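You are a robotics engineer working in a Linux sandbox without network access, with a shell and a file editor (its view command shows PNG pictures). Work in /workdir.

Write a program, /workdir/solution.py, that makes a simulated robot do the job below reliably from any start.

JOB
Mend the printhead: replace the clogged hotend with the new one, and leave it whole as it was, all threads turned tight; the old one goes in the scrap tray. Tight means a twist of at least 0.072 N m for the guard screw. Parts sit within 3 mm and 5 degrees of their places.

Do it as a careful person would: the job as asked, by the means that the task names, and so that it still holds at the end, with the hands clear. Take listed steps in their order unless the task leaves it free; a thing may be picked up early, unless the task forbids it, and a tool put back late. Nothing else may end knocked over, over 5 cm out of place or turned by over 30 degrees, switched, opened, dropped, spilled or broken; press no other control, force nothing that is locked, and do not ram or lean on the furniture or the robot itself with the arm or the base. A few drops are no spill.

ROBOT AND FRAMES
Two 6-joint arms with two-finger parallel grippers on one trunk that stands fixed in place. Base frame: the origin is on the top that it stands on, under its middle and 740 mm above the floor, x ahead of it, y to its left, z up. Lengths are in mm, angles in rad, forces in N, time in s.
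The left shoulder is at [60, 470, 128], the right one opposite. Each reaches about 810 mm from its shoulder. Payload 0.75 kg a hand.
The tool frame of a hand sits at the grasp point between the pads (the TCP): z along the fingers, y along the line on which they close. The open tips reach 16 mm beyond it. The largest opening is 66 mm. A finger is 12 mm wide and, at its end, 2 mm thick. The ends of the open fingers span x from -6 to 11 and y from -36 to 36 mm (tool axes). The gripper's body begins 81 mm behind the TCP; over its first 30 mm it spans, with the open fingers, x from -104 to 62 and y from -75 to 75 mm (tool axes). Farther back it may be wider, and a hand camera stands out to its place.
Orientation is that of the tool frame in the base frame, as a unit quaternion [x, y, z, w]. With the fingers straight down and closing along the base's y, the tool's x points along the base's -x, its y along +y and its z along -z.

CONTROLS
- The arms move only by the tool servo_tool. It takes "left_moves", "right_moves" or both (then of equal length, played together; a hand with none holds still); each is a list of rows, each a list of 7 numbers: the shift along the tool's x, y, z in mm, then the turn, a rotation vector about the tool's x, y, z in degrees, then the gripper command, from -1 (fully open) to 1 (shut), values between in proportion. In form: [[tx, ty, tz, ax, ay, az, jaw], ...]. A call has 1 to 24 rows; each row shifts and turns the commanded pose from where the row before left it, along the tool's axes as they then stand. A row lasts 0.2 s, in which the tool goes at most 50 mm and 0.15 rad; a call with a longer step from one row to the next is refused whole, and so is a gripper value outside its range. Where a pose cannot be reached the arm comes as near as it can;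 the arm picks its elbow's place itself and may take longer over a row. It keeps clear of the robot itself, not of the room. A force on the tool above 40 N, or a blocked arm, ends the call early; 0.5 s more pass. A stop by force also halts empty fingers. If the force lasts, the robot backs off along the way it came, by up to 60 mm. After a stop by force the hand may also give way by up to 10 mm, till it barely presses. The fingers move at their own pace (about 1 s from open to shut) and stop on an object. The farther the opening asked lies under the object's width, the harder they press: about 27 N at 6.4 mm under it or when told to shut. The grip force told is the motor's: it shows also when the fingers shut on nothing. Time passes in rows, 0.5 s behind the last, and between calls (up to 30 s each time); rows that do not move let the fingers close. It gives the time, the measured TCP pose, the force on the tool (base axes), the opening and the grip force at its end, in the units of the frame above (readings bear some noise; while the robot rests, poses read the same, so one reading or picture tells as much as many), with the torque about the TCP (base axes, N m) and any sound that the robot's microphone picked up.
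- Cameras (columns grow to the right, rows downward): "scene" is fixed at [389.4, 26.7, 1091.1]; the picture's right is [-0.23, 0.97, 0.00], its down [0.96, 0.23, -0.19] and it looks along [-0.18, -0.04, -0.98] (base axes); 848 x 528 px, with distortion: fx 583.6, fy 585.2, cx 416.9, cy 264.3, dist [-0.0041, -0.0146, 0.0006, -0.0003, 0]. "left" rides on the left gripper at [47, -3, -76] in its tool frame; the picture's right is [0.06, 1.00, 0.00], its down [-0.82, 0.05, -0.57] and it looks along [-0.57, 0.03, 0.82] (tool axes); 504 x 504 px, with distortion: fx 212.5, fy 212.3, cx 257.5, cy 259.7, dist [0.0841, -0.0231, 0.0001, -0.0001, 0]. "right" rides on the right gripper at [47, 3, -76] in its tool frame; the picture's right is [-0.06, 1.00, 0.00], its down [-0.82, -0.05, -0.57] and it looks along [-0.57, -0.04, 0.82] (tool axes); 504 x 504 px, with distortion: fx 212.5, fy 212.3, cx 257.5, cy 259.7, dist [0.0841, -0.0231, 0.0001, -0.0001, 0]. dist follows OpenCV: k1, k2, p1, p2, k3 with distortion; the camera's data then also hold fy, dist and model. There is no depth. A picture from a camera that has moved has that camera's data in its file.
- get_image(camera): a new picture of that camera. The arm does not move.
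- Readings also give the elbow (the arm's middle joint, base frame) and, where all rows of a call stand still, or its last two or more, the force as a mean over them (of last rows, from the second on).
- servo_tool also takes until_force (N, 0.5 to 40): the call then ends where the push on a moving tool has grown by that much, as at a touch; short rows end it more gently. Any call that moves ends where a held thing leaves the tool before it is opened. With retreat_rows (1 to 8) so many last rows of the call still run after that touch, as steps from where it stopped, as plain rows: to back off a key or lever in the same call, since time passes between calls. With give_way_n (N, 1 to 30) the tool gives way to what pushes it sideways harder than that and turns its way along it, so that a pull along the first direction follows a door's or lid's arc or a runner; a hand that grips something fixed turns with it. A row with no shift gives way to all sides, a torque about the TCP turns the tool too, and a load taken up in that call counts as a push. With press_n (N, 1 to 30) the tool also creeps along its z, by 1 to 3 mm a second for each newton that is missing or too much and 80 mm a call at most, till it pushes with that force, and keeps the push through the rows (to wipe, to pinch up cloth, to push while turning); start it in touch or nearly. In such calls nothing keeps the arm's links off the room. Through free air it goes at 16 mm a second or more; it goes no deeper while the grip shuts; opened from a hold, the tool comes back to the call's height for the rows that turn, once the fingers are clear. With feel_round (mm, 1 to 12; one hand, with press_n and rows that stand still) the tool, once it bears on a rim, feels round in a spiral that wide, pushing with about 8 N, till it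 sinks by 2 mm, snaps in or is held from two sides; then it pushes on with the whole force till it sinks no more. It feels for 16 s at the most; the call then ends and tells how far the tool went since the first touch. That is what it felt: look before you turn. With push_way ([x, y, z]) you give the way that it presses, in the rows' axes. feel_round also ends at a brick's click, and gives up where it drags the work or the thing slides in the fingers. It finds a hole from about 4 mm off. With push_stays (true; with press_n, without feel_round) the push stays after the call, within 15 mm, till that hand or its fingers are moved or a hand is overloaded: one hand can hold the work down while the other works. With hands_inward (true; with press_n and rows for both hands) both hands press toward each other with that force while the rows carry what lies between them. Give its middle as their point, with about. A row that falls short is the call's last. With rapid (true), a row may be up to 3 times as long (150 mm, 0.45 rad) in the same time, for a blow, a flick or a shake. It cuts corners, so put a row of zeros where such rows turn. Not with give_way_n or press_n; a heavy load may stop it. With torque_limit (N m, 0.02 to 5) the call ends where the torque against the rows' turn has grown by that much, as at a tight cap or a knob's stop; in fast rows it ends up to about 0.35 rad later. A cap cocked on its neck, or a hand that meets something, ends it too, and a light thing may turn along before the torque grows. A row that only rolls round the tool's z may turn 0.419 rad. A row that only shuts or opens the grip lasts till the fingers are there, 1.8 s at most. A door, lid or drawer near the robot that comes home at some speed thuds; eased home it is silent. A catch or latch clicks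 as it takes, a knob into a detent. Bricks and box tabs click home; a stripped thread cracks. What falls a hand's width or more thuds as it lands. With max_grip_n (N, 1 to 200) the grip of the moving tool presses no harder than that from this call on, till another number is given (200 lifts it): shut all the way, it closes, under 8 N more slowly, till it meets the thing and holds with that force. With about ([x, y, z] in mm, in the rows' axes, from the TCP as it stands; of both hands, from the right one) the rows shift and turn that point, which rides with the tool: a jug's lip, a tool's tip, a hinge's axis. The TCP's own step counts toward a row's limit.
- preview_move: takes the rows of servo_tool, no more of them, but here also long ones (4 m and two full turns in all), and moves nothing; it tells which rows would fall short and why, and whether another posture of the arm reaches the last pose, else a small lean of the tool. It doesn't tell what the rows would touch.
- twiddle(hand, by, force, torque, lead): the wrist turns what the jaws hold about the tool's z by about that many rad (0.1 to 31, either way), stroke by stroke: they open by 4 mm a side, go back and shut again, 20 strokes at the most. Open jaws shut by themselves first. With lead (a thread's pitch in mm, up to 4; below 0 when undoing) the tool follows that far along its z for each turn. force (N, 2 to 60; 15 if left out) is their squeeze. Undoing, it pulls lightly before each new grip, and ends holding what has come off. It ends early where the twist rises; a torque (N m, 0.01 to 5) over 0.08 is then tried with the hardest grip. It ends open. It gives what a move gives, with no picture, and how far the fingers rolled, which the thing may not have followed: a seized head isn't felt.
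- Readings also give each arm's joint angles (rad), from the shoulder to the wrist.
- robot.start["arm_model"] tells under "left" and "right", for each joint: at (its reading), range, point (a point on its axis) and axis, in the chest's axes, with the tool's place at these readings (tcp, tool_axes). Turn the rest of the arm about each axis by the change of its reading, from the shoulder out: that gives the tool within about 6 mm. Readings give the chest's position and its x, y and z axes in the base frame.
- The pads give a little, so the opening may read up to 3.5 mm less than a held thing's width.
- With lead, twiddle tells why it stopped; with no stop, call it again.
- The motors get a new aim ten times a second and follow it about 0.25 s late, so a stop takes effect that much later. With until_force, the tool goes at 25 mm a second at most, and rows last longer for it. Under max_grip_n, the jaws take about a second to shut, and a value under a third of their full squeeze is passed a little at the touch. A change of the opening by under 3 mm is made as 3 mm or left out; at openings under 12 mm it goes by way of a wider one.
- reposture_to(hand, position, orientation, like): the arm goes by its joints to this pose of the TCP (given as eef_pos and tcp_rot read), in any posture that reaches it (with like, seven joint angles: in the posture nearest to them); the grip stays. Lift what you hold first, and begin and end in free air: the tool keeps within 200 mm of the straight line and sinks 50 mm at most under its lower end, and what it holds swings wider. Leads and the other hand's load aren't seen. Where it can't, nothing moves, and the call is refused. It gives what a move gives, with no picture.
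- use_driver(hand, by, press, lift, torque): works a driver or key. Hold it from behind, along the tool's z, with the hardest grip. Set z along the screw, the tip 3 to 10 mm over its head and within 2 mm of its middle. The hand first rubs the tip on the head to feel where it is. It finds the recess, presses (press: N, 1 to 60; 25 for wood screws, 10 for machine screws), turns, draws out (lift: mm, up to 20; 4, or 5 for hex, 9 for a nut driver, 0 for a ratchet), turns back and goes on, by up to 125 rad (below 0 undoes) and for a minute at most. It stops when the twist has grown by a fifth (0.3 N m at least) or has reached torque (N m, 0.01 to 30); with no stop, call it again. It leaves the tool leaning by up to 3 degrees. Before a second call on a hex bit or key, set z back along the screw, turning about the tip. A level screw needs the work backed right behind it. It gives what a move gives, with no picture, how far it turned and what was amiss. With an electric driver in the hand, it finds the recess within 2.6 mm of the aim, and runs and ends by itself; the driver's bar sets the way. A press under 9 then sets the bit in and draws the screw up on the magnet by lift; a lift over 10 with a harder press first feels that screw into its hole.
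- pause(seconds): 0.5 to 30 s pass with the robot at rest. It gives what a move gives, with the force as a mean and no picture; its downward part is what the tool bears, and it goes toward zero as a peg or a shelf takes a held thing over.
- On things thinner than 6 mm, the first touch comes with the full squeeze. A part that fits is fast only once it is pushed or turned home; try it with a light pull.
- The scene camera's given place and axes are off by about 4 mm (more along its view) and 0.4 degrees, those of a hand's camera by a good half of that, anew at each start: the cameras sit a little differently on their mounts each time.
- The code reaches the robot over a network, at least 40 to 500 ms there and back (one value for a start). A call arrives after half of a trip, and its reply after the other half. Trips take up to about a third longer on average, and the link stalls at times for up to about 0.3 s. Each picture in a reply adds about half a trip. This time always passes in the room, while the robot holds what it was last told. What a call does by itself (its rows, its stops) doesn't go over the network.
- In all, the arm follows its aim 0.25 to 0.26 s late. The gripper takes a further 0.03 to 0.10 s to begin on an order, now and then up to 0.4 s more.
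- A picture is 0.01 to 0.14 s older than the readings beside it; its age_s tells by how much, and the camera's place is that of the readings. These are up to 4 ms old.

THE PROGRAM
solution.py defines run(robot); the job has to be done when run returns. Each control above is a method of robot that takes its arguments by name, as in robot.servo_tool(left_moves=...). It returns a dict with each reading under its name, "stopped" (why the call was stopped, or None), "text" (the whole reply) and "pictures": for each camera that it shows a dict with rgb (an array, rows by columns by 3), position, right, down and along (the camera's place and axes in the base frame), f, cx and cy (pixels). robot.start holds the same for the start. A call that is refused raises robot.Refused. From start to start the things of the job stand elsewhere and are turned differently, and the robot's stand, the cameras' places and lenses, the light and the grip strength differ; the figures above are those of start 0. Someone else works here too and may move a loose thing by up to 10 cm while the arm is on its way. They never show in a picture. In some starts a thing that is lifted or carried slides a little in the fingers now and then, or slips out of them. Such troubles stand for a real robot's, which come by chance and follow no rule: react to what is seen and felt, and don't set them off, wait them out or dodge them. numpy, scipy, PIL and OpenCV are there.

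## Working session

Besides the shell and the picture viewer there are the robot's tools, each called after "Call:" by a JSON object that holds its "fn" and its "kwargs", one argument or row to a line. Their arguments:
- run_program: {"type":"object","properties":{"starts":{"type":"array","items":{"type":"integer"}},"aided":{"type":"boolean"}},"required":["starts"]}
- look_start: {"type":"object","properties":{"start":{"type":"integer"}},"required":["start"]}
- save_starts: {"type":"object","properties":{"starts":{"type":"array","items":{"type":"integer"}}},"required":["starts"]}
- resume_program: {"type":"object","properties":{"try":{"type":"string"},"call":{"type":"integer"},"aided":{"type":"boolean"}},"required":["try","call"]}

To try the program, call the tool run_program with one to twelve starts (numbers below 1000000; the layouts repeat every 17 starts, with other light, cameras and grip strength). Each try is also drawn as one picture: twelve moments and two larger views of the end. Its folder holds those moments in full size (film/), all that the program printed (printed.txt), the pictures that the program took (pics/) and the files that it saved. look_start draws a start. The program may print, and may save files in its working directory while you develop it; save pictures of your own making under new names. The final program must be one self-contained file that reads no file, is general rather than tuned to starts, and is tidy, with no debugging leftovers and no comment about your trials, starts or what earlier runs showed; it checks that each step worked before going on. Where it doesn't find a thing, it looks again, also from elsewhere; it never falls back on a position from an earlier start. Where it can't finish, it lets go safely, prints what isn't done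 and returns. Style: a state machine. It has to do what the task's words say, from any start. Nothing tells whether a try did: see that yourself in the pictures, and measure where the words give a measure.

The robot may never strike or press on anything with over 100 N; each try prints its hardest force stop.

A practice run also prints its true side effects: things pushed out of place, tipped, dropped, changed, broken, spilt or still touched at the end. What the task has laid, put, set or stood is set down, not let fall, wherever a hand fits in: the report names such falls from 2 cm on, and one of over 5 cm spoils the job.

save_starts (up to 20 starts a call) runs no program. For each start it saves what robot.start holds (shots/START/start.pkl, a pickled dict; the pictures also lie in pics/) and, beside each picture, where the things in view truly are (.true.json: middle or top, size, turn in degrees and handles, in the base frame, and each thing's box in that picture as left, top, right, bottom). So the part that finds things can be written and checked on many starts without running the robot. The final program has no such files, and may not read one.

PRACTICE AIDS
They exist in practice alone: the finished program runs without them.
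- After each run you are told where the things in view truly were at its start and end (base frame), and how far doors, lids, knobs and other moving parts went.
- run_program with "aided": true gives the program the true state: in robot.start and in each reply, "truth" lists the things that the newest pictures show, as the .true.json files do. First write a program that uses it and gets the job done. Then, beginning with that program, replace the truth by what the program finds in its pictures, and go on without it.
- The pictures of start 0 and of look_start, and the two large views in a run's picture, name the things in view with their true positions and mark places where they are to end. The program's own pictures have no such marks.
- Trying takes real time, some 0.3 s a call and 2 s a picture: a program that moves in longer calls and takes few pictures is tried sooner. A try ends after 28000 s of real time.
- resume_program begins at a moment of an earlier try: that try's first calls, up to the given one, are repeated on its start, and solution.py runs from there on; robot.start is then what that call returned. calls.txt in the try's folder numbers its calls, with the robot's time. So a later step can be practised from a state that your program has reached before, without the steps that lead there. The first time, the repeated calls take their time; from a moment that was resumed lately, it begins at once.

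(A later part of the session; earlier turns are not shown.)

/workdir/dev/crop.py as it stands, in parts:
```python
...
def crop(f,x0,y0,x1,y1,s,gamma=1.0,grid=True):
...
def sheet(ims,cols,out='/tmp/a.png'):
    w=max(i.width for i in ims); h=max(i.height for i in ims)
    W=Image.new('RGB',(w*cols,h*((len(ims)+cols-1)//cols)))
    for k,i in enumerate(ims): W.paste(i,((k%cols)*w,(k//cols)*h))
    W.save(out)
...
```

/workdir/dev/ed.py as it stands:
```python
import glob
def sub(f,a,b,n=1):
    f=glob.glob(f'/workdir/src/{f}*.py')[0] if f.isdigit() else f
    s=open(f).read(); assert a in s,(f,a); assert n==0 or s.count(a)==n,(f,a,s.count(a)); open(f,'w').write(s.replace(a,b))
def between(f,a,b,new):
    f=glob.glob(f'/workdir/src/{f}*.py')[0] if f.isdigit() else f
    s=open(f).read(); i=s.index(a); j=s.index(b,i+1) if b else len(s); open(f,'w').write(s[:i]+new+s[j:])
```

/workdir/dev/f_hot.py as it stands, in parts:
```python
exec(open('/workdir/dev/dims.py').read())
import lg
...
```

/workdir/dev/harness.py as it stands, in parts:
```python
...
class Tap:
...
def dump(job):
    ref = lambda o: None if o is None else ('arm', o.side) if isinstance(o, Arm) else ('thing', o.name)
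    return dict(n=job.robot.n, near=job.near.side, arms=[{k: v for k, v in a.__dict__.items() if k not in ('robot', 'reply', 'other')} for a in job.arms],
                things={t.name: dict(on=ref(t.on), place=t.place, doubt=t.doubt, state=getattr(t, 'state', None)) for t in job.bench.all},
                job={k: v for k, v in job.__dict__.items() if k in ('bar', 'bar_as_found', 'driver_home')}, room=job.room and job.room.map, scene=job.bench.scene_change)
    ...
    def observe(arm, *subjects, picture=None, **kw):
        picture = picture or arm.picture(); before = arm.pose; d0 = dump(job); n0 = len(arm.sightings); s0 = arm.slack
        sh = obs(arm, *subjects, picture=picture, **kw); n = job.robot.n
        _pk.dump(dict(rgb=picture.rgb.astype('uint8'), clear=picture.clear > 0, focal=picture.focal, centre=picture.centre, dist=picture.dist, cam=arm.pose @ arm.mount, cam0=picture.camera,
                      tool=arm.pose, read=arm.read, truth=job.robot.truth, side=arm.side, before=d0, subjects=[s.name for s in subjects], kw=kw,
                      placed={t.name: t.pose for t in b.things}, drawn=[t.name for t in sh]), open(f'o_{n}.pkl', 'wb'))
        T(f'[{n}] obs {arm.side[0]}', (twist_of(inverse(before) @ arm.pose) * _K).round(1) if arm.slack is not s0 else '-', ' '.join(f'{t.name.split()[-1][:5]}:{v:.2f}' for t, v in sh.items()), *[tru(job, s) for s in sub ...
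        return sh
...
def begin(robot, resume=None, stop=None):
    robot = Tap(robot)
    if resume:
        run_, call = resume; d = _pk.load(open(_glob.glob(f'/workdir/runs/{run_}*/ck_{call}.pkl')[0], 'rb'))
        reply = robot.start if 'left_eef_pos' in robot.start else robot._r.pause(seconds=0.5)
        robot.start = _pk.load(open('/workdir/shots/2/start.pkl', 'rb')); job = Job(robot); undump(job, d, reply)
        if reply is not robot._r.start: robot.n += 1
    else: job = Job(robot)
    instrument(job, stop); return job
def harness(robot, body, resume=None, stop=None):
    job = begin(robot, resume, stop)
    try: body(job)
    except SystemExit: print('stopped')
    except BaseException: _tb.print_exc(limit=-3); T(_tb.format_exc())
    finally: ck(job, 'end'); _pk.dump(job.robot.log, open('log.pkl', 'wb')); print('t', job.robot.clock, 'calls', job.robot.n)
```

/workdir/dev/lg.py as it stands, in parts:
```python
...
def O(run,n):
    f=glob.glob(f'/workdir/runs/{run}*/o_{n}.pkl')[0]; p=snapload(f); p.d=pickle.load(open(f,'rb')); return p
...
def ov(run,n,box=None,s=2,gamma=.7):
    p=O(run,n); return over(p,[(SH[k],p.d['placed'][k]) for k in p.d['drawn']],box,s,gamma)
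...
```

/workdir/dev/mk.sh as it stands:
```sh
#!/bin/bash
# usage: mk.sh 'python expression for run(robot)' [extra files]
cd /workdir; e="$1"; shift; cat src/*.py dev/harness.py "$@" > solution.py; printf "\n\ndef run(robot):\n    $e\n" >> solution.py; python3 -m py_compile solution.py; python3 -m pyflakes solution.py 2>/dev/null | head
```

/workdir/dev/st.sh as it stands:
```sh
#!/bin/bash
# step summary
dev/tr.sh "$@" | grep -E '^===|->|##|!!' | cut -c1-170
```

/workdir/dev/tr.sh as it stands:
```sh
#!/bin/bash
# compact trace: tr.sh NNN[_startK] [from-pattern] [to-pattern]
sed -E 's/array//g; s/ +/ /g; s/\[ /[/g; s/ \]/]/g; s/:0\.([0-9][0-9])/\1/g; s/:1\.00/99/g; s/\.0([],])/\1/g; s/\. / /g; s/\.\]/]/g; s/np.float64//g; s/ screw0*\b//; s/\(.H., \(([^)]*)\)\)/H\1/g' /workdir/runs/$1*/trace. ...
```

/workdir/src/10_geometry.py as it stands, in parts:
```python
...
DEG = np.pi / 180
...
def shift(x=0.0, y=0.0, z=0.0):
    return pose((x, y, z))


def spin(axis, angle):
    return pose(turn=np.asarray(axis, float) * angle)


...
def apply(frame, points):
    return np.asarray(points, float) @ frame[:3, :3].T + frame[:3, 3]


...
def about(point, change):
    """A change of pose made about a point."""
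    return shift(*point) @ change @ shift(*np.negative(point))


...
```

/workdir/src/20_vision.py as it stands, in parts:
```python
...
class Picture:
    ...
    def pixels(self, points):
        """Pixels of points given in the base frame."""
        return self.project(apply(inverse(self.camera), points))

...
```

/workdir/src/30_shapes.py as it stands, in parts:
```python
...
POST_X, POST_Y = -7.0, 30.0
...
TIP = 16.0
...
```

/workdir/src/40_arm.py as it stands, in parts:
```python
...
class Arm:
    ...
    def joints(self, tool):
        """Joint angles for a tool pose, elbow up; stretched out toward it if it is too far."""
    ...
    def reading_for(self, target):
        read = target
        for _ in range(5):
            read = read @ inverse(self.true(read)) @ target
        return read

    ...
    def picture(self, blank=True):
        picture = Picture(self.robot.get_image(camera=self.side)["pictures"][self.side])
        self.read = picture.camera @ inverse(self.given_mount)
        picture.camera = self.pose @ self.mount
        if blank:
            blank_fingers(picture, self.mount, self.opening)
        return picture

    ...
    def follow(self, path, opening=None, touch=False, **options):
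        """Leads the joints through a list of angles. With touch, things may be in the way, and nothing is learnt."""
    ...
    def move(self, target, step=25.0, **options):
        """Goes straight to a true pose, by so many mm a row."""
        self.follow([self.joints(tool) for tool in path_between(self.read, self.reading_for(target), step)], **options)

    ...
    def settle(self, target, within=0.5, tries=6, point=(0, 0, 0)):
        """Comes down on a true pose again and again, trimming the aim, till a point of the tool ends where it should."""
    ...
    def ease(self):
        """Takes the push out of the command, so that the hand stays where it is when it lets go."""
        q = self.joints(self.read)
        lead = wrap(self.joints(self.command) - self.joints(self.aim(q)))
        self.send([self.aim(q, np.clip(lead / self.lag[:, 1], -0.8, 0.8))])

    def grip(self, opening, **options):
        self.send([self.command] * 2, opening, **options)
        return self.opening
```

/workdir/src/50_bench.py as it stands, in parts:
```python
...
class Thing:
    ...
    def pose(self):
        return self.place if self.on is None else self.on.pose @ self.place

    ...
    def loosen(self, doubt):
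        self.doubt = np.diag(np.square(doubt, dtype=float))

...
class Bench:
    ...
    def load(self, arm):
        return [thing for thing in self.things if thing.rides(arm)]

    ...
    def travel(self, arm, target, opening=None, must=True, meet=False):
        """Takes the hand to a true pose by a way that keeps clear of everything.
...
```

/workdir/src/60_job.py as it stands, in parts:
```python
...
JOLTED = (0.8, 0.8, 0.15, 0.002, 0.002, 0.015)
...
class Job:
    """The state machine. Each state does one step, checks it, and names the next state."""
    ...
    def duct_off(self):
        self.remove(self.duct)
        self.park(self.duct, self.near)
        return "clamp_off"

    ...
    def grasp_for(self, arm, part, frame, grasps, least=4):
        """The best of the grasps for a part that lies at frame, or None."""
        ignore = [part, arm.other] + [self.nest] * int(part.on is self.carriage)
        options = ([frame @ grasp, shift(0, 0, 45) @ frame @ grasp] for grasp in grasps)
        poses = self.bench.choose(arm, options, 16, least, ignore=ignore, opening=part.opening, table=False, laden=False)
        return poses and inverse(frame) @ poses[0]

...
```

```bash
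cd /workdir; dev/tr.sh 059_start2 '=== scrap' '^.46[0-9]' | grep -v 'spot \(neck\|fan\|elec\|tool\|leaf\|scrap\)' | cut -c1-170 | head -50; echo; dev/st.sh 059_start1 | head -50;  dev/tr.sh 059_start1 '=== clamp_off' '!!' | grep -v 'spot\|> let_go\|> take' | cut -c1-170 | head -90
```

```text
=== scrap call 423 t=538
[424] t=542 > take right clogged hotend
[426] obs r - hoten61 est[176.3 -53.7 8.9] true[177 -55 11] y-47.3/-48.0 t0.1/0 H[-26.9, -139.3, 13.9]
[426] spot clogged hotend False 
[428] obs r - hoten63 est[176.1 -53.4 8.5] true[177 -55 11] y-47.4/-48.0 t0.2/0 H[-27.1, -139 , 13.5]
[434] obs r - hoten59 est[176.2 -56.7 47.8] true[177 -59 51] y-47.8/-48.0 t1.0/0 H[-27.1, -142.1, 53]
[434] obs r - hoten58 est[175.9 -55.9 55.7] true[177 -59 51] y-44.6/-48.0 t10.6/0 H[-25.6, -141.8, 63.7]
[435] !! None stopped in row 1 (right hand): the held thing left the tool; the commanded pose is now the measured one
[435] ## Trouble: stopped in row 1 (right hand): the held thing left the tool; the commanded pose is now the measured one
=== recover call 435 t=555
[437] t=557 > back_off left
[438] t=558 > back_off right
[439] t=559 > look_round
[444] spot clogged hotend (([154., -84]), -110) est[164.4 -53.5 11] true[169 -42 11] y160.2/160.0 t0.0/95
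[444] spot new hotend False 
=== scrap call 444 t=563
[445] t=572 > take right clogged hotend
[447] obs r [0.9 -0.7 -0.2 0 0.1 0.1] print78 carri65 hoten36 est[164.4 -53.5 11] true[169 -42 11] y160.2/160.0 t0.0/95 H[-17.8, -107.5, 15.9]
[447] spot clogged hotend False 
[447] ## Trouble: the clogged hotend is not where it was
=== recover call 447 t=575
[449] t=578 > back_off left
[450] t=579 > back_off right
[451] t=580 > look_round
[456] spot clogged hotend (([180., -5]), 74) est[170.7 -35.5 11] true[169 -42 11] y-16.4/160.0 t0.0/95
[456] spot new hotend False 
=== scrap call 456 t=584
[457] t=593 > take right clogged hotend
[459] obs r [-0.3 -0.2 0.3 -0 0 -0] print69 carri68 hoten63 est[168.1 -42.6 7.7] true[169 -42 11] y-19.9/160.0 t0.2/95 H[-27.4, -133.2, 12.5]
[459] spot clogged hotend (([179., -13]), 70) est[167.7 -43 11] true[169 -42 11] y-19.9/160.0 t0.0/95
[459] obs r [-0.3 -0.2 0.8 -0.1 -0.3 -0] print72 carri70 hoten28 est[167.7 -43 11] true[169 -42 11] y-19.9/160.0 t0.0/95 H[-27.9, -133.6, 15.9]
[461] obs r [-0 -0 -0 -0 -0.1 0] print80 carri74 hoten23 est[168.1 -42.6 7.7] true[169 -42 11] y-19.9/160.0 t0.2/95 H[-27.6, -133.2, 12.6]
=== scrap call 470 t=608
[471] t=616 > take right clogged hotend
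[473] obs r [0.2 -0.1 -0.1 -0.1 -0 0] print73 carri73 hoten38 est[170.6 -35.9 11] true[169 -42 11] y-16.9/160.0 t0.0/95 H[-24.1, -126.8, 16]
[473] spot clogged hotend False 
[473] ## Trouble: the clogged hotend is not where it was
=== recover call 473 t=620
[475] t=623 > back_off left
[476] t=624 > back_off right
[477] t=625 > look_round
[482] spot clogged hotend (([181., -4]), 73) est[171.7 -34.2 11] true[169 -42 11] y-16.6/160.0 t0.0/95
[482] spot new hotend (([360., -62]), -112) est[372 -32.7 11] true[41 -123 11] y158.3/-133.0 t0.0/0
=== scrap call 482 t=629
[483] t=638 > take right clogged hotend
[485] obs r [-0.2 0 0 0 0.1 -0.1] print68 carri69 hoten54 est[168.3 -41.8 6.3] true[169 -42 11] y-21.1/160.0 t0.2/95 H[-27.9, -132.2, 11.4]
[485] spot clogged hotend False 
[487] obs r [0.4 -0.1 -0.3 0.1 0 0.1] print79 carri69 hoten40 est[168.3 -41.8 6.3] true[169 -42 11] y-21.1/160.0 t0.2/95 H[-27.9, -132.1, 11.3]
[487] spot clogged hotend False 
[487] ## Trouble: the clogged hotend is not where it was

=== survey call 0 t=0
=== calibrate call 8 t=11
=== unscrew call 33 t=56
=== take_driver call 33 t=56
 -> set_bit False bit 0.9
 -> draw_bit None [([131, 150, 54], -90, 0), ([131, 90, 54], -90, 0)] bit 2.5
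 -> set_bit True bit 1.2
 -> run_driver True bit 4.9
 -> draw_bit None [([131, 150, 54], -90, 0), ([131, 89, 58], -140, 0)] bit 10.0
 -> set_bit True bit 1.1
 -> run_driver True bit 4.7
 -> draw_bit None [([131, 149, 58], -180, 0), ([131, 89, 58], -140, 0)] bit 7.1
=== stow_driver call 121 t=175
 -> [((4.7), 'loose'), ((5.7), 'loose')] [([131, 149, 58], -180, 0), ([131, 89, 58], -140, 0)]
=== guard_off call 141 t=204
 -> draw_off True [([131, 147, 73], -180, 1), ([131, 88, 72], -140, 1)]
=== duct_off call 170 t=239
 -> draw_off True
=== clamp_off call 194 t=268
 -> draw_off False
 -> draw_off False
 -> draw_off False
 -> draw_off False
 -> draw_off False
 -> draw_off False
[292] ## Trouble: the neck clamp does not come off
=== recover call 292 t=392
=== clamp_off call 301 t=399
 -> draw_off False
 -> draw_off False
 -> draw_off False
 -> draw_off False
 -> draw_off False
 -> draw_off True
[393] !! None stopped in row 4 (left hand): the force on the tool passed its limit at 54 N (the readings are from after the stop); the commanded pose is now the measured 
[393] ## Trouble: stopped in row 4 (left hand): the force on the tool passed its limit at 54 N (the readings are from after the stop); the commanded pose is now the measu
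=== recover call 393 t=514
=== clamp_off call 399 t=518
[402] !! None stopped in row 4 (left hand): the force on the tool passed its limit at 55 N (the readings are from after the stop); the commanded pose is now the measured 
[402] ## Trouble: stopped in row 4 (left hand): the force on the tool passed its limit at 55 N (the readings are from after the stop); the commanded pose is now the measu
=== recover call 402 t=524
=== clamp_off call 408 t=528
[411] !! None stopped in row 4 (left hand): the force on the tool passed its limit at 53 N (the readings are from after the stop); the commanded pose is now the measured 
[411] ## Trouble: stopped in row 4 (left hand): the force on the tool passed its limit at 53 N (the readings are from after the stop); the commanded pose is now the measu
=== recover call 411 t=534
=== clamp_off call 417 t=538
[420] !! None stopped in row 4 (left hand): the force on the tool passed its limit at 48 N (the readings are from after the stop); the commanded pose is now the measured 
[420] ## Trouble: stopped in row 4 (left hand): the force on the tool passed its limit at 48 N (the readings are from after the stop); the commanded pose is now the measu
=== recover call 420 t=544
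=== clamp_off call 426 t=547
=== clamp_off call 194 t=268
[194] t=268 > remove neck clamp
[196] obs l [1.1 0.3 0.2 0 -0.1 0.1] print96 carri78 hoten74 clamp89
[198] obs l [-0.9 0.1 -0.8 -0 -0.1 -0.1] print90 carri81 hoten58 clamp91 est[124 122 35] true[131 120 35] y-89.5/-90.0 t0.1/0 H[-6.8, -0.1, 40.4]
[201] t=276 > draw_off neck clamp
[204] obs l [0 -0.1 0.4 -0 -0.2 0] print85 carri91 hoten56 clamp93 est[124 122.1 40.4] true[131 120 40] y-89.6/-90.0 t0.6/1 H[-7.3, -0.4, 45.7]
[208] obs l [0.2 0 0.2 0.1 -0.2 -0.1] print69 carri81 hoten22 clamp81 est[123.5 121.1 60.4] true[130 119 59] y-89.0/-89.0 t3.3/7 H[-6.4, 1.5, 62.6]
 -> draw_off False
[214] obs l [0.6 1.5 0.1 0.2 -0.1 -0] print61 carri42 hoten25 clamp49
[216] obs l [0 0.7 0.3 0.2 -0.1 0.1] print59 carri39 hoten28 clamp48 est[123.1 121.3 34.5] true[126 118 42] y-90.0/-90.0 t0.0/6 H[-7.6, 0.2, 40]
[222] t=306 > draw_off neck clamp
[225] obs l [-0.4 -1.2 -0.6 -0.1 0.1 -0] print62 carri19 hoten23 clamp42 est[122.4 121.3 42.7] true[128 115 49] y-89.7/-90.0 t0.2/1 H[-8.3, 0.2, 48.2]
[225] obs l [0 -0.3 -0.1 -0.1 -0 0] print66 carri22 hoten24 clamp88 est[121.8 117 46.7] true[128 115 49] y-89.1/-90.0 t6.5/1 H[-8.4, -4.3, 52.1]
[227] obs l [1.1 0.6 1.5 0.2 0.1 0] print62 carri75 hoten03 clamp83 est[122.4 116 64] true[129 114 66] y-90.0/-90.0 t5.5/1 H[-4.5, -2.5, 63.9]
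 -> draw_off False
[233] obs l [-0.8 1.5 2.6 -0.7 0 0.1] print66 carri46 hoten29 clamp19
[235] obs l [-0.2 -0.6 -0.2 -0.2 0.3 -0.1] print64 carri33 hoten14 clamp26 est[124.7 119.2 34.5] true[131 118 61] y-89.9/-92.0 t0.0/16 H[-7., 0., 40]
[241] t=330 > draw_off neck clamp
[244] obs l [0.1 0.1 0.2 0.1 0.1 0.2] print65 carri52 hoten40 clamp42 est[124.6 121.6 40.3] true[129 116 62] y-89.7/-90.0 t0.8/6 H[-5.3, 2.6, 42.2]
[244] obs l [-0.1 0.1 0 0 0.1 0] print66 carri52 hoten40 clamp71 est[124.1 119.1 54.1] true[129 116 62] y-87.6/-90.0 t13.3/6 H[-4.6, -0.8, 55.7]
 -> draw_off False
[250] obs l [-0.6 2 1.8 0.4 0.2 -0.2] print62 carri32 hoten22 clamp86
[252] obs l [-0.2 1.2 0.1 0.3 0.4 -0] print56 carri21 hoten25 clamp81 est[123.7 119.8 34.8] true[124 118 42] y-89.4/-89.0 t0.0/6 H[-7.4, 0.5, 40.3]
[258] t=354 > draw_off neck clamp
[261] obs l [-0.2 -1.4 -0.7 0.2 0.2 -0.1] print79 carri89 hoten67 clamp86 est[123 119.5 44.8] true[127 118 49] y-89.0/-89.0 t1.4/1 H[-7.2, -0.5, 47.8]
 -> draw_off False
[267] obs l [-0.8 0.3 2.6 -0.6 0.2 0.1] print67 carri54 hoten58 clamp78
[269] obs l [-0.2 0.1 0.2 -0.3 0.6 0.1] print58 carri51 hoten54 clamp80 est[124.1 119.9 35] true[127 118 42] y-88.2/-89.0 t0.1/6 H[-5.4, 0.2, 40.3]
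[272] t=370 > draw_off neck clamp
[275] obs l [0.1 -0.2 -1.2 0.2 0.1 -0.1] print62 carri65 hoten54 clamp75 est[122.2 120.4 42.1] true[126 120 47] y-88.9/-89.0 t1.5/5 H[-7 , -0.5, 47.6]
 -> draw_off False
[281] obs l [-0.6 -0.9 -0.6 -0 -0.2 -0.1] print57 carri39 hoten71 clamp80
[283] obs l [0.6 -0.1 0.2 -0.2 0.1 0.2] print58 carri36 hoten41 clamp89 est[120.3 122.1 34.8] true[126 119 39] y-89.5/-90.0 t0.0/3 H[-6.2, -0.3, 40.3]
[286] t=386 > draw_off neck clamp
[288] obs l [0.1 -0.1 -0.8 0 -0.2 -0.1] print66 carri72 hoten59 clamp82 est[120.4 119.8 42.9] true[125 119 46] y-89.8/-90.0 t1.9/3 H[-7.3, -1.6, 48.7]
 -> draw_off False
[292] ## Trouble: the neck clamp does not come off
=== recover call 292 t=392
[294] t=393 > back_off left
[295] t=394 > back_off right
[296] t=395 > look_round
=== clamp_off call 301 t=399
[301] t=399 > remove neck clamp
[303] obs l [-0 0.1 1.7 -0.5 -0.1 -0.1] print59 carri46 hoten62 clamp91
[305] obs l [0.2 0.3 -1 0.1 -0 0.1] print64 carri45 hoten47 clamp88 est[121.3 121.7 34.6] true[126 120 39] y-89.5/-90.0 t0.1/3 H[-5.7, -0.4, 40.1]
[310] t=414 > draw_off neck clamp
[312] obs l [0.2 -0.3 0 0.2 -0.1 0] print67 carri75 hoten67 clamp86 est[120 120.7 42.2] true[125 120 46] y-89.7/-90.0 t1.3/2 H[-7.3, -1.1, 48.5]
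 -> draw_off False
[318] obs l [-0.2 -0 0.7 -0.3 -0.2 -0] print59 carri50 hoten73 clamp88
[320] obs l [0.6 -0.3 -0.9 -0 0.1 0] print59 carri41 hoten75 clamp89 est[120 121.6 34.9] true[125 120 39] y-89.7/-90.0 t0.0/3 H[-6.1, -0.6, 40.4]
[323] t=426 > draw_off neck clamp
[326] obs l [0 0.9 1.6 0 0.1 0] print73 carri86 hoten69 clamp87 est[119.8 121.4 43.1] true[125 120 48] y-90.0/-90.0 t0.5/1 H[-7.3, -0.3, 50.4]
 -> draw_off False
[332] obs l [-0.4 -0.9 -0.8 0 -0.2 -0] print60 carri63 hoten68 clamp88
[334] obs l [0.1 0.3 -0.3 -0.2 -0 0] print57 carri50 hoten66 clamp89 est[118.4 121.3 34.8] true[124 120 39] y-89.5/-90.0 t0.0/3 H[-6.7, -0.1, 40.3]
[339] t=445 > draw_off neck clamp
[342] obs l [0.1 0.7 0.5 0.2 0.1 -0] print63 carri89 hoten69 clamp82 est[118.1 121.6 43] true[123 120 47] y-89.6/-90.0 t1.1/1 H[-6.9, -0.6, 49]
 -> draw_off False
[348] obs l [-0.6 -0.7 0 -0.1 -0.1 -0] print58 carri51 hoten71 clamp87
[350] obs l [0.4 0 -0.1 -0.1 0.1 0] print56 carri39 hoten71 clamp92 est[117 121.9 34.8] true[122 120 39] y-89.3/-90.0 t0.0/3 H[-6.6, -0.1, 40.3]
[352] t=459 > draw_off neck clamp
[355] obs l [0.5 0.4 0.3 0.2 -0.1 0.1] print70 carri72 hoten62 clamp93 est[116.3 122 43.1] true[122 120 47] y-89.5/-90.0 t0.4/2 H[-7.2, 0.2, 49.4]
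 -> draw_off False
[361] obs l [-0.3 -0.8 -0.9 -0.3 -0.2 -0.1] print67 carri52 hoten79 clamp83
[363] obs l [-0.1 -0.1 0 -0.1 0.1 0] print64 carri53 hoten67 clamp89 est[115.8 121.7 35] true[122 120 39] y-89.2/-90.0 t0.1/3 H[-6.3, -0.3, 40.4]
[367] t=477 > draw_off neck clamp
[370] obs l [0.5 0.5 1.1 0.1 0.1 0] print66 carri86 hoten70 clamp98 est[116.1 120.7 42.2] true[122 120 46] y-89.3/-90.0 t1.4/1 H[-7., -1., 48]
 -> draw_off False
[376] obs l [-0.3 -0.6 0.1 -0.2 -0.1 -0.1] print64 carri67 hoten76 clamp84
[378] obs l [-0.2 0.4 -0.1 -0.2 0.2 0.2] print63 carri59 hoten72 clamp86 est[115.5 121.2 35] true[121 119 39] y-89.1/-90.0 t0.1/3 H[-6.2, -0.4, 40.4]
[380] t=491 > draw_off neck clamp
[382] obs l [0.5 0.3 1.3 0 -0 0] print62 carri74 hoten64 clamp88 est[115.2 121.1 39.9] true[121 120 44] y-89.3/-89.0 t1.7/2 H[-7.3, -0.5, 46.1]
[388] obs l [-0.4 -0.6 -0.4 -0 -0.1 -0.2] print60 carri71 hoten27 clamp79 est[112.1 122.9 57] true[119 122 60] y-88.8/-89.0 t1.5/3 H[-11.3, 2.1, 61.9]
[390] obs l [-0.2 -0.2 0.2 0.1 0 -0] print54 carri06 hoten34 clamp88 est[113.3 123.1 65.9] true[120 122 69] y-89.1/-89.0 t1.0/3 H[-9.7, 1.4, 71.4]
 -> draw_off True
[390] t=510 > park neck clamp left
[390] t=510 > lay left neck clamp 
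[392] obs l - clamp81 est[1 191.6 53.1] true[9 191 53] y-89.0/-89.0 t1.8/3 H[-122.4, 69.5, 58.6]
[393] !! None stopped in row 4 (left hand): the force on the tool passed its limit at 54 N (the readings are from after the stop); the commanded pose is now the measured 
=== clamp_off call 399 t=518
[399] t=518 > remove neck clamp
[399] t=518 > park neck clamp left
[399] t=518 > lay left neck clamp 
[401] obs l - clamp89 est[-3.1 198.4 57.2] true[5 198 58] y-88.8/-89.0 t1.6/2 H[-126.5, 76 , 62.7]
[402] !! None stopped in row 4 (left hand): the force on the tool passed its limit at 55 N (the readings are from after the stop); the commanded pose is now the measured 
=== clamp_off call 408 t=528
[408] t=528 > remove neck clamp
[408] t=528 > park neck clamp left
[408] t=528 > lay left neck clamp 
[410] obs l - clamp91 est[-2.6 193.9 53.3] true[5 193 53] y-89.6/-90.0 t1.1/1 H[-125.9, 71.6, 58.8]
```

```bash
cd /workdir; python3 - <<'E'
import sys; sys.path.insert(0,'/workdir/dev')
from ed import *
sub('dev/harness.py',"run_, call = resume; d = _pk.load(open(_glob.glob(f'/workdir/runs/{run_}*/ck_{call}.pkl')[0], 'rb'))","run_, call = resume; folder = _glob.glob(f'/workdir/runs/{run_}*')[0]; d = _pk.load(open(f'{folder}/ck_{call}.pkl', 'rb'))")
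sub('dev/harness.py',"robot.start = _pk.load(open('/workdir/shots/2/start.pkl', 'rb'))","robot.start = _pk.load(open(f'{folder}/start.pkl' if _glob.glob(f'{folder}/start.pkl') else f'/workdir/shots/{folder.split(\"start\")[-1]}/start.pkl', 'rb')); _pk.dump(robot.start, open('start.pkl', 'wb'))")
sub('dev/harness.py',"    else: job = Job(robot)","    else: job = Job(robot); _pk.dump(robot.start, open('start.pkl', 'wb'))")
E
cat > dev/e36.py <<'E'
def tt(j, name):
    return next((t for t in j.robot.truth if t['name'] == name), None)
def trial(j, part, g, pitch, dither=0):
    arm = j.near; b = j.bench
    grasp = j.grasp_for(arm, part, part.pose, sorted(part.grasps, key=lambda grasp: abs(arm.joints(part.pose @ grasp)[5]) > 2.2))
    arm.move(shift(0, 0, 17) @ part.pose @ grasp, 14, opening=part.opening)
    j.carriage.loosen(JOLTED); b.observe(arm, part)
    arm.settle(shift(0, 0, -1) @ part.pose @ grasp, 0.6, 4, (0, 0, TIP))
    op = arm.grip(0, max_grip_n=g); start = arm.pose; out = []
    posts = apply(j.carriage.pose, (POST_X, 0, 36)); tilt = about(posts, spin(j.carriage.pose[:3, 1], pitch * DEG))
    z0 = tt(j, part.name)['centre'][2]
    try:
        for h in (5, 9, 13, 17, 21):
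            arm.move(shift(0, 0, h) @ tilt @ start, 2, touch=True)
            arm.picture(); c, p = tt(j, 'printhead carriage'), tt(j, part.name)
            out.append(f"{arm.pose[2,3]-start[2,3]:.1f}/{p['centre'][2]-z0:.0f}t{p['tilt']}/c{c['centre'][2]-30:.0f}t{c['tilt']}")
            if c['centre'][2] > 31 or c['tilt'] > 2 or p['centre'][2] - z0 > 14: break
        arm.move(shift(0, 0, 1) @ start, 3, touch=True)
    except Trouble as e: out.append(str(e)[:70])
    arm.ease(); arm.grip(part.opening, max_grip_n=200); arm.picture(); c, p = tt(j, 'printhead carriage'), tt(j, part.name)
    print(f'g{g} p{pitch} op{op}', ' '.join(out), '| end', p['centre'][2] - z0, c['centre'], c['tilt'])
    return c['tilt'] < 2
def body(j):
    part = j.clamp; arm = j.near
    grasp = j.grasp_for(arm, part, part.pose, sorted(part.grasps, key=lambda grasp: abs(arm.joints(part.pose @ grasp)[5]) > 2.2))
    j.bench.travel(arm, shift(0, 0, 45) @ part.pose @ grasp, part.opening); j.bench.observe(arm)
    for k in range(4):
        for g, pitch in ((2, 0), (4, 0), (200, 3), (3, 2), (200, 0)):
            if not trial(j, part, g, pitch): return
E
dev/mk.sh "harness(robot, body, resume=('059_start1',194))" dev/e36.py
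```

```text
(no output)
```

Call:
{"fn": "resume_program", "kwargs": {
  "try": "059_start1",
  "call": 194,
  "aided": true
}}

```text
start 1: the program ran to its end; ended at 576 s after 337 calls; force stops 0; side effects: none; picture: runs/060_start1/film.png
truly, at the start (base frame, mm): new hotend middle [149.0, -201.0, 11.0], turned -4.0 degrees; fan duct middle [112.0, 120.0, 29.0], turned -90.0 degrees; small fan middle [109.0, 120.0, 49.0], turned -90.0 degrees; fan guard middle [112.0, 120.0, 53.0], turned -90.0 degrees; guard screw middle [131.0, 150.0, 54.0], turned -90.0 degrees; clogged hotend middle [106.0, 120.0, 23.0], turned -90.0 degrees; scrap tray top [18.0, -225.0, 4.0], turned -90.0 degrees; cross screwdriver middle [296.0, -169.0, 101.0], turned -103.0 degrees; electric cross screwdriver middle [277.0, -250.0, 159.0], turned -103.0 degrees; leaflet middle [435.0, 142.0, 133.0], turned -81.0 degrees; way bar (green end pushed in: it drives in; red: o middle [282.0, -252.0, 108.0], slid to -5.0 (shut -5.0, open 5.0); tool block middle [286.0, -209.0, 35.0], turned -103.0 degrees; electric cross screwdriver shaft middle [277.0, -251.0, 55.0], turned to -0.0 degrees (shut 0.0, open 360.0); printhead carriage middle [138.0, 120.0, 30.0], turned -90.0 degrees; scrap tray middle [18.0, -225.0, 13.0], turned -90.0 degrees; screw block middle [-2.0, 290.0, 7.0], turned -90.0 degrees
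truly, at the end (base frame, mm): new hotend middle [149.0, -201.0, 11.0], turned -4.0 degrees; neck clamp middle [130.0, 119.0, 35.0], turned -90.0 degrees; fan duct middle [172.0, 252.0, 19.0], turned -90.0 degrees; small fan middle [169.0, 252.0, 39.0], turned -90.0 degrees; fan guard middle [82.0, 251.0, 3.0], turned -90.0 degrees; guard screw middle [102.0, 280.0, 7.0], turned 180.0 degrees; guard screw middle [102.0, 220.0, 7.0], turned -140.0 degrees; clogged hotend middle [106.0, 120.0, 23.0], turned -90.0 degrees; scrap tray top [18.0, -225.0, 4.0], turned -90.0 degrees; printhead carriage middle [138.0, 120.0, 30.0], turned -90.0 degrees; electric cross screwdriver middle [276.0, -248.0, 159.0], turned -102.0 degrees; screw block middle [-2.0, 290.0, 7.0], turned -90.0 degrees; way bar (green end pushed in: it drives in; red: o middle [281.0, -250.0, 109.0], slid to -5.0 (shut -5.0, open 5.0); cross screwdriver middle [296.0, -169.0, 101.0], turned -103.0 degrees; leaflet middle [435.0, 142.0, 133.0], turned -81.0 degrees; electric cross screwdriver shaft middle [276.0, -250.0, 55.0], turned to 8678.8 degrees (shut 0.0, open 360.0)
truly, parts that move: way bar (green end pushed in: it drives in; red: o slides from -5 (shut) to 5 (open) mm: -5 at the start, -5 to -5 on the way, -5 at the end; electric cross screwdriver shaft turns from 0 (shut) to 360 (open) degrees: -0 at the start, -0 to 8678.8 on the way, 8678.8 at the end
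g2 p0 op20.3 3.8/0t0/c0t0 4.6/1t1/c0t0 11.4/0t1/c0t0 stopped in row 1 (left hand): the held thing left the tool; the comman | end 0.0 [138.0, 120.0, 30.0] 0
g4 p0 op13.9 4.5/4t0/c0t0 8.0/7t5/c0t0 10.6/7t5/c0t0 16.8/13t5/c0t0 19.5/15t6/c0t0 | end 0.0 [138.0, 120.0, 30.0] 0
g200 p3 op13.0 4.8/4t3/c0t0 7.9/8t3/c0t0 12.4/12t2/c0t0 16.7/16t3/c0t0 | end 0.0 [138.0, 120.0, 30.0] 0
g3 p2 op13.9 5.0/5t1/c0t0 9.0/9t1/c0t0 12.9/13t1/c0t0 16.8/17t1/c0t0 | end 0.0 [138.0, 120.0, 30.0] 0
g200 p0 op13.0 4.9/4t0/c0t0 5.7/5t0/c0t0 9.8/9t3/c3t2 | end 0.0 [138.0, 120.0, 30.0] 0
g2 p0 op18.3 5.8/1t2/c0t0 8.3/3t2/c0t0 stopped in row 3 (left hand): the held thing left the tool; the comman | end 0.0 [138.0, 120.0, 30.0] 0
g4 p0 op13.7 4.6/4t0/c0t0 7.4/7t5/c0t0 9.6/8t6/c1t1 13.8/11t8/c3t3 | end 0.0 [138.0, 120.0, 30.0] 0
g200 p3 op13.0 5.0/5t3/c0t0 9.0/9t3/c0t0 14.0/13t3/c0t0 16.7/16t3/c0t0 | end 0.0 [138.0, 120.0, 30.0] 0
g3 p2 op13.9 4.8/4t2/c0t0 5.7/5t2/c0t0 8.4/4t2/c0t0 stopped in row 3 (left hand): the held thing left the tool; the comman | end 0.0 [138.0, 120.0, 30.0] 0
g200 p0 op13.0 4.8/5t0/c0t0 9.5/9t0/c0t0 13.1/13t0/c0t0 16.6/16t0/c0t0 | end 0.0 [138.0, 120.0, 30.0] 0
g2 p0 op13.9 4.9/4t0/c0t0 6.3/4t0/c0t0 12.1/7t5/c0t0 stopped in row 3 (left hand): the held thing left the tool; the comman | end 0.0 [138.0, 120.0, 30.0] 0
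g4 p0 op13.7 4.9/5t0/c0t0 8.7/8t0/c0t0 12.2/12t0/c0t0 17.4/17t0/c0t0 | end 0.0 [138.0, 120.0, 30.0] 0
g200 p3 op13.0 4.5/4t3/c0t0 8.7/9t3/c0t0 12.7/13t3/c0t0 17.0/17t3/c0t0 | end 0.0 [138.0, 120.0, 30.0] 0
g3 p2 op13.9 5.4/5t2/c0t0 8.3/8t2/c0t0 12.6/12t2/c0t0 17.8/17t2/c0t0 | end 0.0 [138.0, 120.0, 30.0] 0
g200 p0 op13.0 4.5/4t1/c0t0 5.2/5t1/c1t1 8.1/8t1/c3t2 | end 0.0 [138.0, 120.0, 30.0] 0
g2 p0 op13.7 4.7/4t0/c0t0 8.7/8t5/c0t0 13.1/12t5/c0t0 17.1/16t5/c0t0 | end 0.0 [138.0, 120.0, 30.0] 0
g4 p0 op13.7 4.4/4t0/c0t0 5.6/5t1/c0t1 9.7/7t5/c0t0 stopped in row 4 (left hand): the held thing left the tool; the comman | end 7.0 [138.0, 120.0, 30.0] 0
g200 p3 op13.0 4.2/4t6/c0t0 8.3/8t6/c0t0 12.6/12t6/c0t0 16.8/17t6/c0t0 | end 4.0 [138.0, 120.0, 30.0] 0
g3 p2 op13.9 4.4/4t6/c0t0 8.3/8t6/c0t0 13.3/13t7/c0t0 17.3/16t7/c0t0 stopped in row 6 (left hand): the held thing left the tool; the comman | end -11.0 [138.0, 120.0, 30.0] 0
g200 p0 op13.0 4.5/4t0/c0t0 7.3/7t0/c0t0 12.4/12t0/c0t0 16.3/16t0/c0t0 | end 0.0 [138.0, 120.0, 30.0] 0
t 575.8 calls 531
```

```bash
cd /workdir; cat > dev/e37.py <<'E'
def tt(j, name):
    return next((t for t in j.robot.truth if t['name'] == name), None)
def trial(j, part, catch, mode):
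    arm = j.near; b = j.bench
    grasp = j.grasp_for(arm, part, part.pose, sorted(part.grasps, key=lambda grasp: abs(arm.joints(part.pose @ grasp)[5]) > 2.2))
    arm.move(shift(0, 0, 17) @ part.pose @ grasp, 14, opening=part.opening)
    j.carriage.loosen(JOLTED); b.observe(arm, part)
    arm.settle(part.pose @ grasp, 0.6, 2, (0, 0, TIP))
    op = arm.grip(0); start = arm.pose; out = []
    posts = apply(j.carriage.pose, (POST_X, 0, 42)); R = j.carriage.pose[:3, :3]
    z0 = tt(j, part.name)['centre'][2]
    def go(steps): arm.follow([arm.joints(arm.reading_for(shift(0, 0, h) @ about(posts, pose(turn=R @ np.array(t) * DEG)) @ start)) for h, t in steps], touch=True)
    up = lambda: arm.pose[2, 3] - start[2, 3]
    try:
        for h in (catch + 4.5, catch + 9):
            if mode == 'R' or h > catch + 5: arm.move(shift(0, 0, h) @ start, 2.5, touch=True); out.append(f'{up():.1f}')
            for k in range(3):
                if up() > h - 2.3: break
                if mode == 'R':
                    ax = (X, Y, X)[k] * 3
                    go([(h, s * ax) for s in (1, 1, 1, -1, -1, -1) * 2 + (0, 0)])
                else:
                    hs = np.minimum(np.linspace(up(), up() + 2 * (h - up()), 14), h)
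                    go([(z, 3 * np.array([np.sin(a), np.cos(a), 0])) for z, a in zip(hs, np.arange(14) * np.pi / 4)] + [(h, 0 * X)] * 2)
                out.append(f'{mode}{up():.1f}')
            arm.picture(); c, p = tt(j, 'printhead carriage'), tt(j, part.name)
            out.append(f"[{p['centre'][2]-z0:.0f}t{p['tilt']}/c{c['centre'][2]-30:.0f}t{c['tilt']}]")
        arm.move(shift(0, 0, 1) @ start, 3, touch=True)
    except Trouble as e: out.append(str(e)[:70])
    arm.ease(); arm.grip(part.opening); arm.picture(); c, p = tt(j, 'printhead carriage'), tt(j, part.name)
    print(part.name[-5:], mode, ' '.join(out), '| end', p['centre'][2] - z0, c['tilt'])
    return c['tilt'] < 2
def body(j):
    arm = j.near
    for part, catch, n in ((j.duct, 1, 8), (j.clamp, 5, 8)):
        grasp = j.grasp_for(arm, part, part.pose, sorted(part.grasps, key=lambda grasp: abs(arm.joints(part.pose @ grasp)[5]) > 2.2))
        j.bench.travel(arm, shift(0, 0, 45) @ part.pose @ grasp, part.opening); j.bench.observe(arm)
        for k in range(n):
            for mode in 'RP':
                if not trial(j, part, catch, mode): return
        if part is j.duct: j.duct_off()
E
dev/mk.sh "harness(robot, body, resume=('059_start1',170))" dev/e37.py
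```

```text
(no output)
```

Call:
{"fn": "resume_program", "kwargs": {
  "try": "059_start1",
  "call": 170,
  "aided": true
}}

```text
start 1: the program ran to its end; ended at 341 s after 94 calls; force stops 0; side effects: none; picture: runs/061_start1/film.png
truly, at the start (base frame, mm): new hotend middle [149.0, -201.0, 11.0], turned -4.0 degrees; fan duct middle [112.0, 120.0, 29.0], turned -90.0 degrees; small fan middle [109.0, 120.0, 49.0], turned -90.0 degrees; fan guard middle [112.0, 120.0, 53.0], turned -90.0 degrees; guard screw middle [131.0, 150.0, 54.0], turned -90.0 degrees; clogged hotend middle [106.0, 120.0, 23.0], turned -90.0 degrees; scrap tray top [18.0, -225.0, 4.0], turned -90.0 degrees; cross screwdriver middle [296.0, -169.0, 101.0], turned -103.0 degrees; electric cross screwdriver middle [277.0, -250.0, 159.0], turned -103.0 degrees; leaflet middle [435.0, 142.0, 133.0], turned -81.0 degrees; way bar (green end pushed in: it drives in; red: o middle [282.0, -252.0, 108.0], slid to -5.0 (shut -5.0, open 5.0); tool block middle [286.0, -209.0, 35.0], turned -103.0 degrees; electric cross screwdriver shaft middle [277.0, -251.0, 55.0], turned to -0.0 degrees (shut 0.0, open 360.0); printhead carriage middle [138.0, 120.0, 30.0], turned -90.0 degrees; scrap tray middle [18.0, -225.0, 13.0], turned -90.0 degrees; screw block middle [-2.0, 290.0, 7.0], turned -90.0 degrees
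truly, at the end (base frame, mm): new hotend middle [149.0, -201.0, 11.0], turned -4.0 degrees; neck clamp middle [129.0, 120.0, 39.0], turned -90.0 degrees; fan duct middle [110.0, 120.0, 34.0], turned -90.0 degrees; small fan middle [108.0, 120.0, 54.0], turned -90.0 degrees; fan guard middle [82.0, 251.0, 3.0], turned -90.0 degrees; guard screw middle [102.0, 280.0, 7.0], turned 180.0 degrees; guard screw middle [102.0, 220.0, 7.0], turned -140.0 degrees; clogged hotend middle [104.0, 120.0, 28.0], turned -90.0 degrees; scrap tray top [18.0, -225.0, 4.0], turned -90.0 degrees; printhead carriage middle [136.0, 120.0, 33.0], turned -90.0 degrees; screw block middle [-2.0, 290.0, 7.0], turned -90.0 degrees; electric cross screwdriver middle [276.0, -248.0, 159.0], turned -102.0 degrees; way bar (green end pushed in: it drives in; red: o middle [281.0, -250.0, 109.0], slid to -5.0 (shut -5.0, open 5.0); cross screwdriver middle [296.0, -169.0, 101.0], turned -103.0 degrees; electric cross screwdriver shaft middle [276.0, -250.0, 55.0], turned to 8678.8 degrees (shut 0.0, open 360.0); leaflet middle [435.0, 142.0, 133.0], turned -81.0 degrees
truly, parts that move: way bar (green end pushed in: it drives in; red: o slides from -5 (shut) to 5 (open) mm: -5 at the start, -5 to -5 on the way, -5 at the end; electric cross screwdriver shaft turns from 0 (shut) to 360 (open) degrees: -0 at the start, -0 to 8678.8 on the way, 8678.8 at the end
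 duct R 2.7 R4.9 [5t0/c0t0] 8.0 [8t0/c0t0] | end 0.0 0
 duct P P5.3 [5t2/c0t0] 8.9 [9t2/c0t0] | end 0.0 0
 duct R 1.5 R6.3 [6t2/c0t0] 8.8 [9t2/c0t0] | end 0.0 0
 duct P P6.5 [7t0/c0t0] 10.2 [10t0/c0t0] | end 0.0 0
 duct R 2.2 R6.0 [6t1/c0t0] 10.3 [10t0/c0t0] | end 0.0 0
 duct P P6.2 [6t0/c0t0] 9.0 [9t0/c0t0] | end 0.0 0
 duct R 2.2 R3.0 R3.4 [3t2/c2t1] 6.3 R10.6 [10t3/c3t3] | end 5.0 3
t 341.1 calls 264
```

```bash
cd /workdir; ls runs | tail -4; ls runs/061_start1/ck_*; dev/tr.sh 061 | tail -4 | cut -c1-200; sed -n '/def carriage_lifted/,/def let_go/p' src/60_job.py
```

```text
059_start1
059_start2
060_start1
061_start1
runs/061_start1/ck_264.pkl
[250] obs l [0.5 0.1 0.4 -0 0 0] print91 carri82 hoten29 clamp00 duct82 fan99 est[104.5 122.5 29.3] true[111 121 29] y-89.8/-90.0 t0.1/0 H[-26 , -0.2, 44.2]
[264] ## duct R 2.2 R3.0 R3.4 [3t2/c2t1] 6.3 R10.6 [10t3/c3t3] | end 5.0 3
=== end call 264 t=341
[264] ## t 341.1 calls 264
    def carriage_lifted(self, look):
        """Tells, by a look, whether the carriage has come up out of its nest."""
        carriage = self.carriage
        carriage.loosen((0.8, 0.8, 1.5, 0.025, 0.025, 0.015))
        look()
        lifted = carriage.place[2, 3] > 1.5 or tilt_of(carriage.place) > 0.025
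        carriage.place = level(carriage.place, 0)
        carriage.loosen(JOLTED)
        return lifted

    def draw_off(self, part):
        """Lifts a part that the fingers hold off the carriage, rocking it where it binds. If it won't come, lets go."""
        arm, start = self.near, self.near.pose
        posts = apply(self.carriage.pose, (POST_X, 0, 42))
        rockings = [(X, 2.5), (Z, 1.5), (X, 2.5), (Y, 2)] if part is not self.guard else []
        for height in (8, part.meets + 4):
            arm.move(shift(0, 0, height) @ start, 2.5, touch=True)
            for axis, angle in rockings:
                if arm.pose[2, 3] - start[2, 3] > height - 2.7:
                    break
                turns = [spin(self.carriage.pose[:3, :3] @ axis, side * angle * DEG) for side in (1, 1, 1, -1, -1, -1) * 2 + (0, 0)]
                arm.follow([arm.joints(arm.reading_for(shift(0, 0, height) @ about(posts, turn) @ start)) for turn in turns], touch=True)
            if self.carriage_lifted(lambda: self.check_hold(arm, part)) or self.raised(part) < height - 4.5:
                arm.move(shift(0, 0, 1) @ start, 3, touch=True)
                self.let_go(arm, part, self.carriage.pose, self.carriage)
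                return False
        arm.move(shift(0, 0, part.lift) @ start, 8)
        self.check_hold(arm, part)
        return True

    def remove(self, part, grasps=None):
        """Takes a part off the carriage, with a fresh grip as often as it binds."""
        for _ in range(6):
            if part.on is not self.carriage:
                return
            self.take(self.near, part, grasps)
            self.draw_off(part)
        if part.on is self.carriage:
            raise Trouble(f"the {part.name} does not come off")

    def let_go(self, arm, part, frame, on=None):
```

```bash
cd /workdir; cat > /tmp/a.py <<'E'
import sys; sys.path.insert(0,'/workdir/dev')
from lg import *
ims=[];ovs=[]
for run,n,name in (('059_start2',224,'clogged hotend'),('059_start2',232,'clogged hotend'),('059_start2',428,'clogged hotend'),('059_start2',461,'clogged hotend')):
    p=O(run,n); c=p.pixels(apply(p.d['placed'][name],[[-32,0,23]]))[0].astype(int)
    box=(c[0]-80,c[1]-80,c[0]+80,c[1]+80)
    ims.append(crop(p.rgb.astype('uint8'),*box,3,.6,False)); ovs.append(ov(run,n,box,3,.6))
new=[]
for n in sorted(int(f.split('_')[-1][:-4]) for f in glob.glob('/workdir/runs/053*/o_*.pkl')):
    p=O('053',n)
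    if p.d['subjects']==['new hotend']:
        c=p.pixels(apply(p.d['placed']['new hotend'],[[-32,0,23]]))[0].astype(int); new.append(crop(p.rgb.astype('uint8'),c[0]-80,c[1]-80,c[0]+80,c[1]+80,3,.7,False))
sheet(ims+ovs+[new[1],new[3],new[5],new[8]],4)
E
python3 /tmp/a.py
```

```text
(no output)
```

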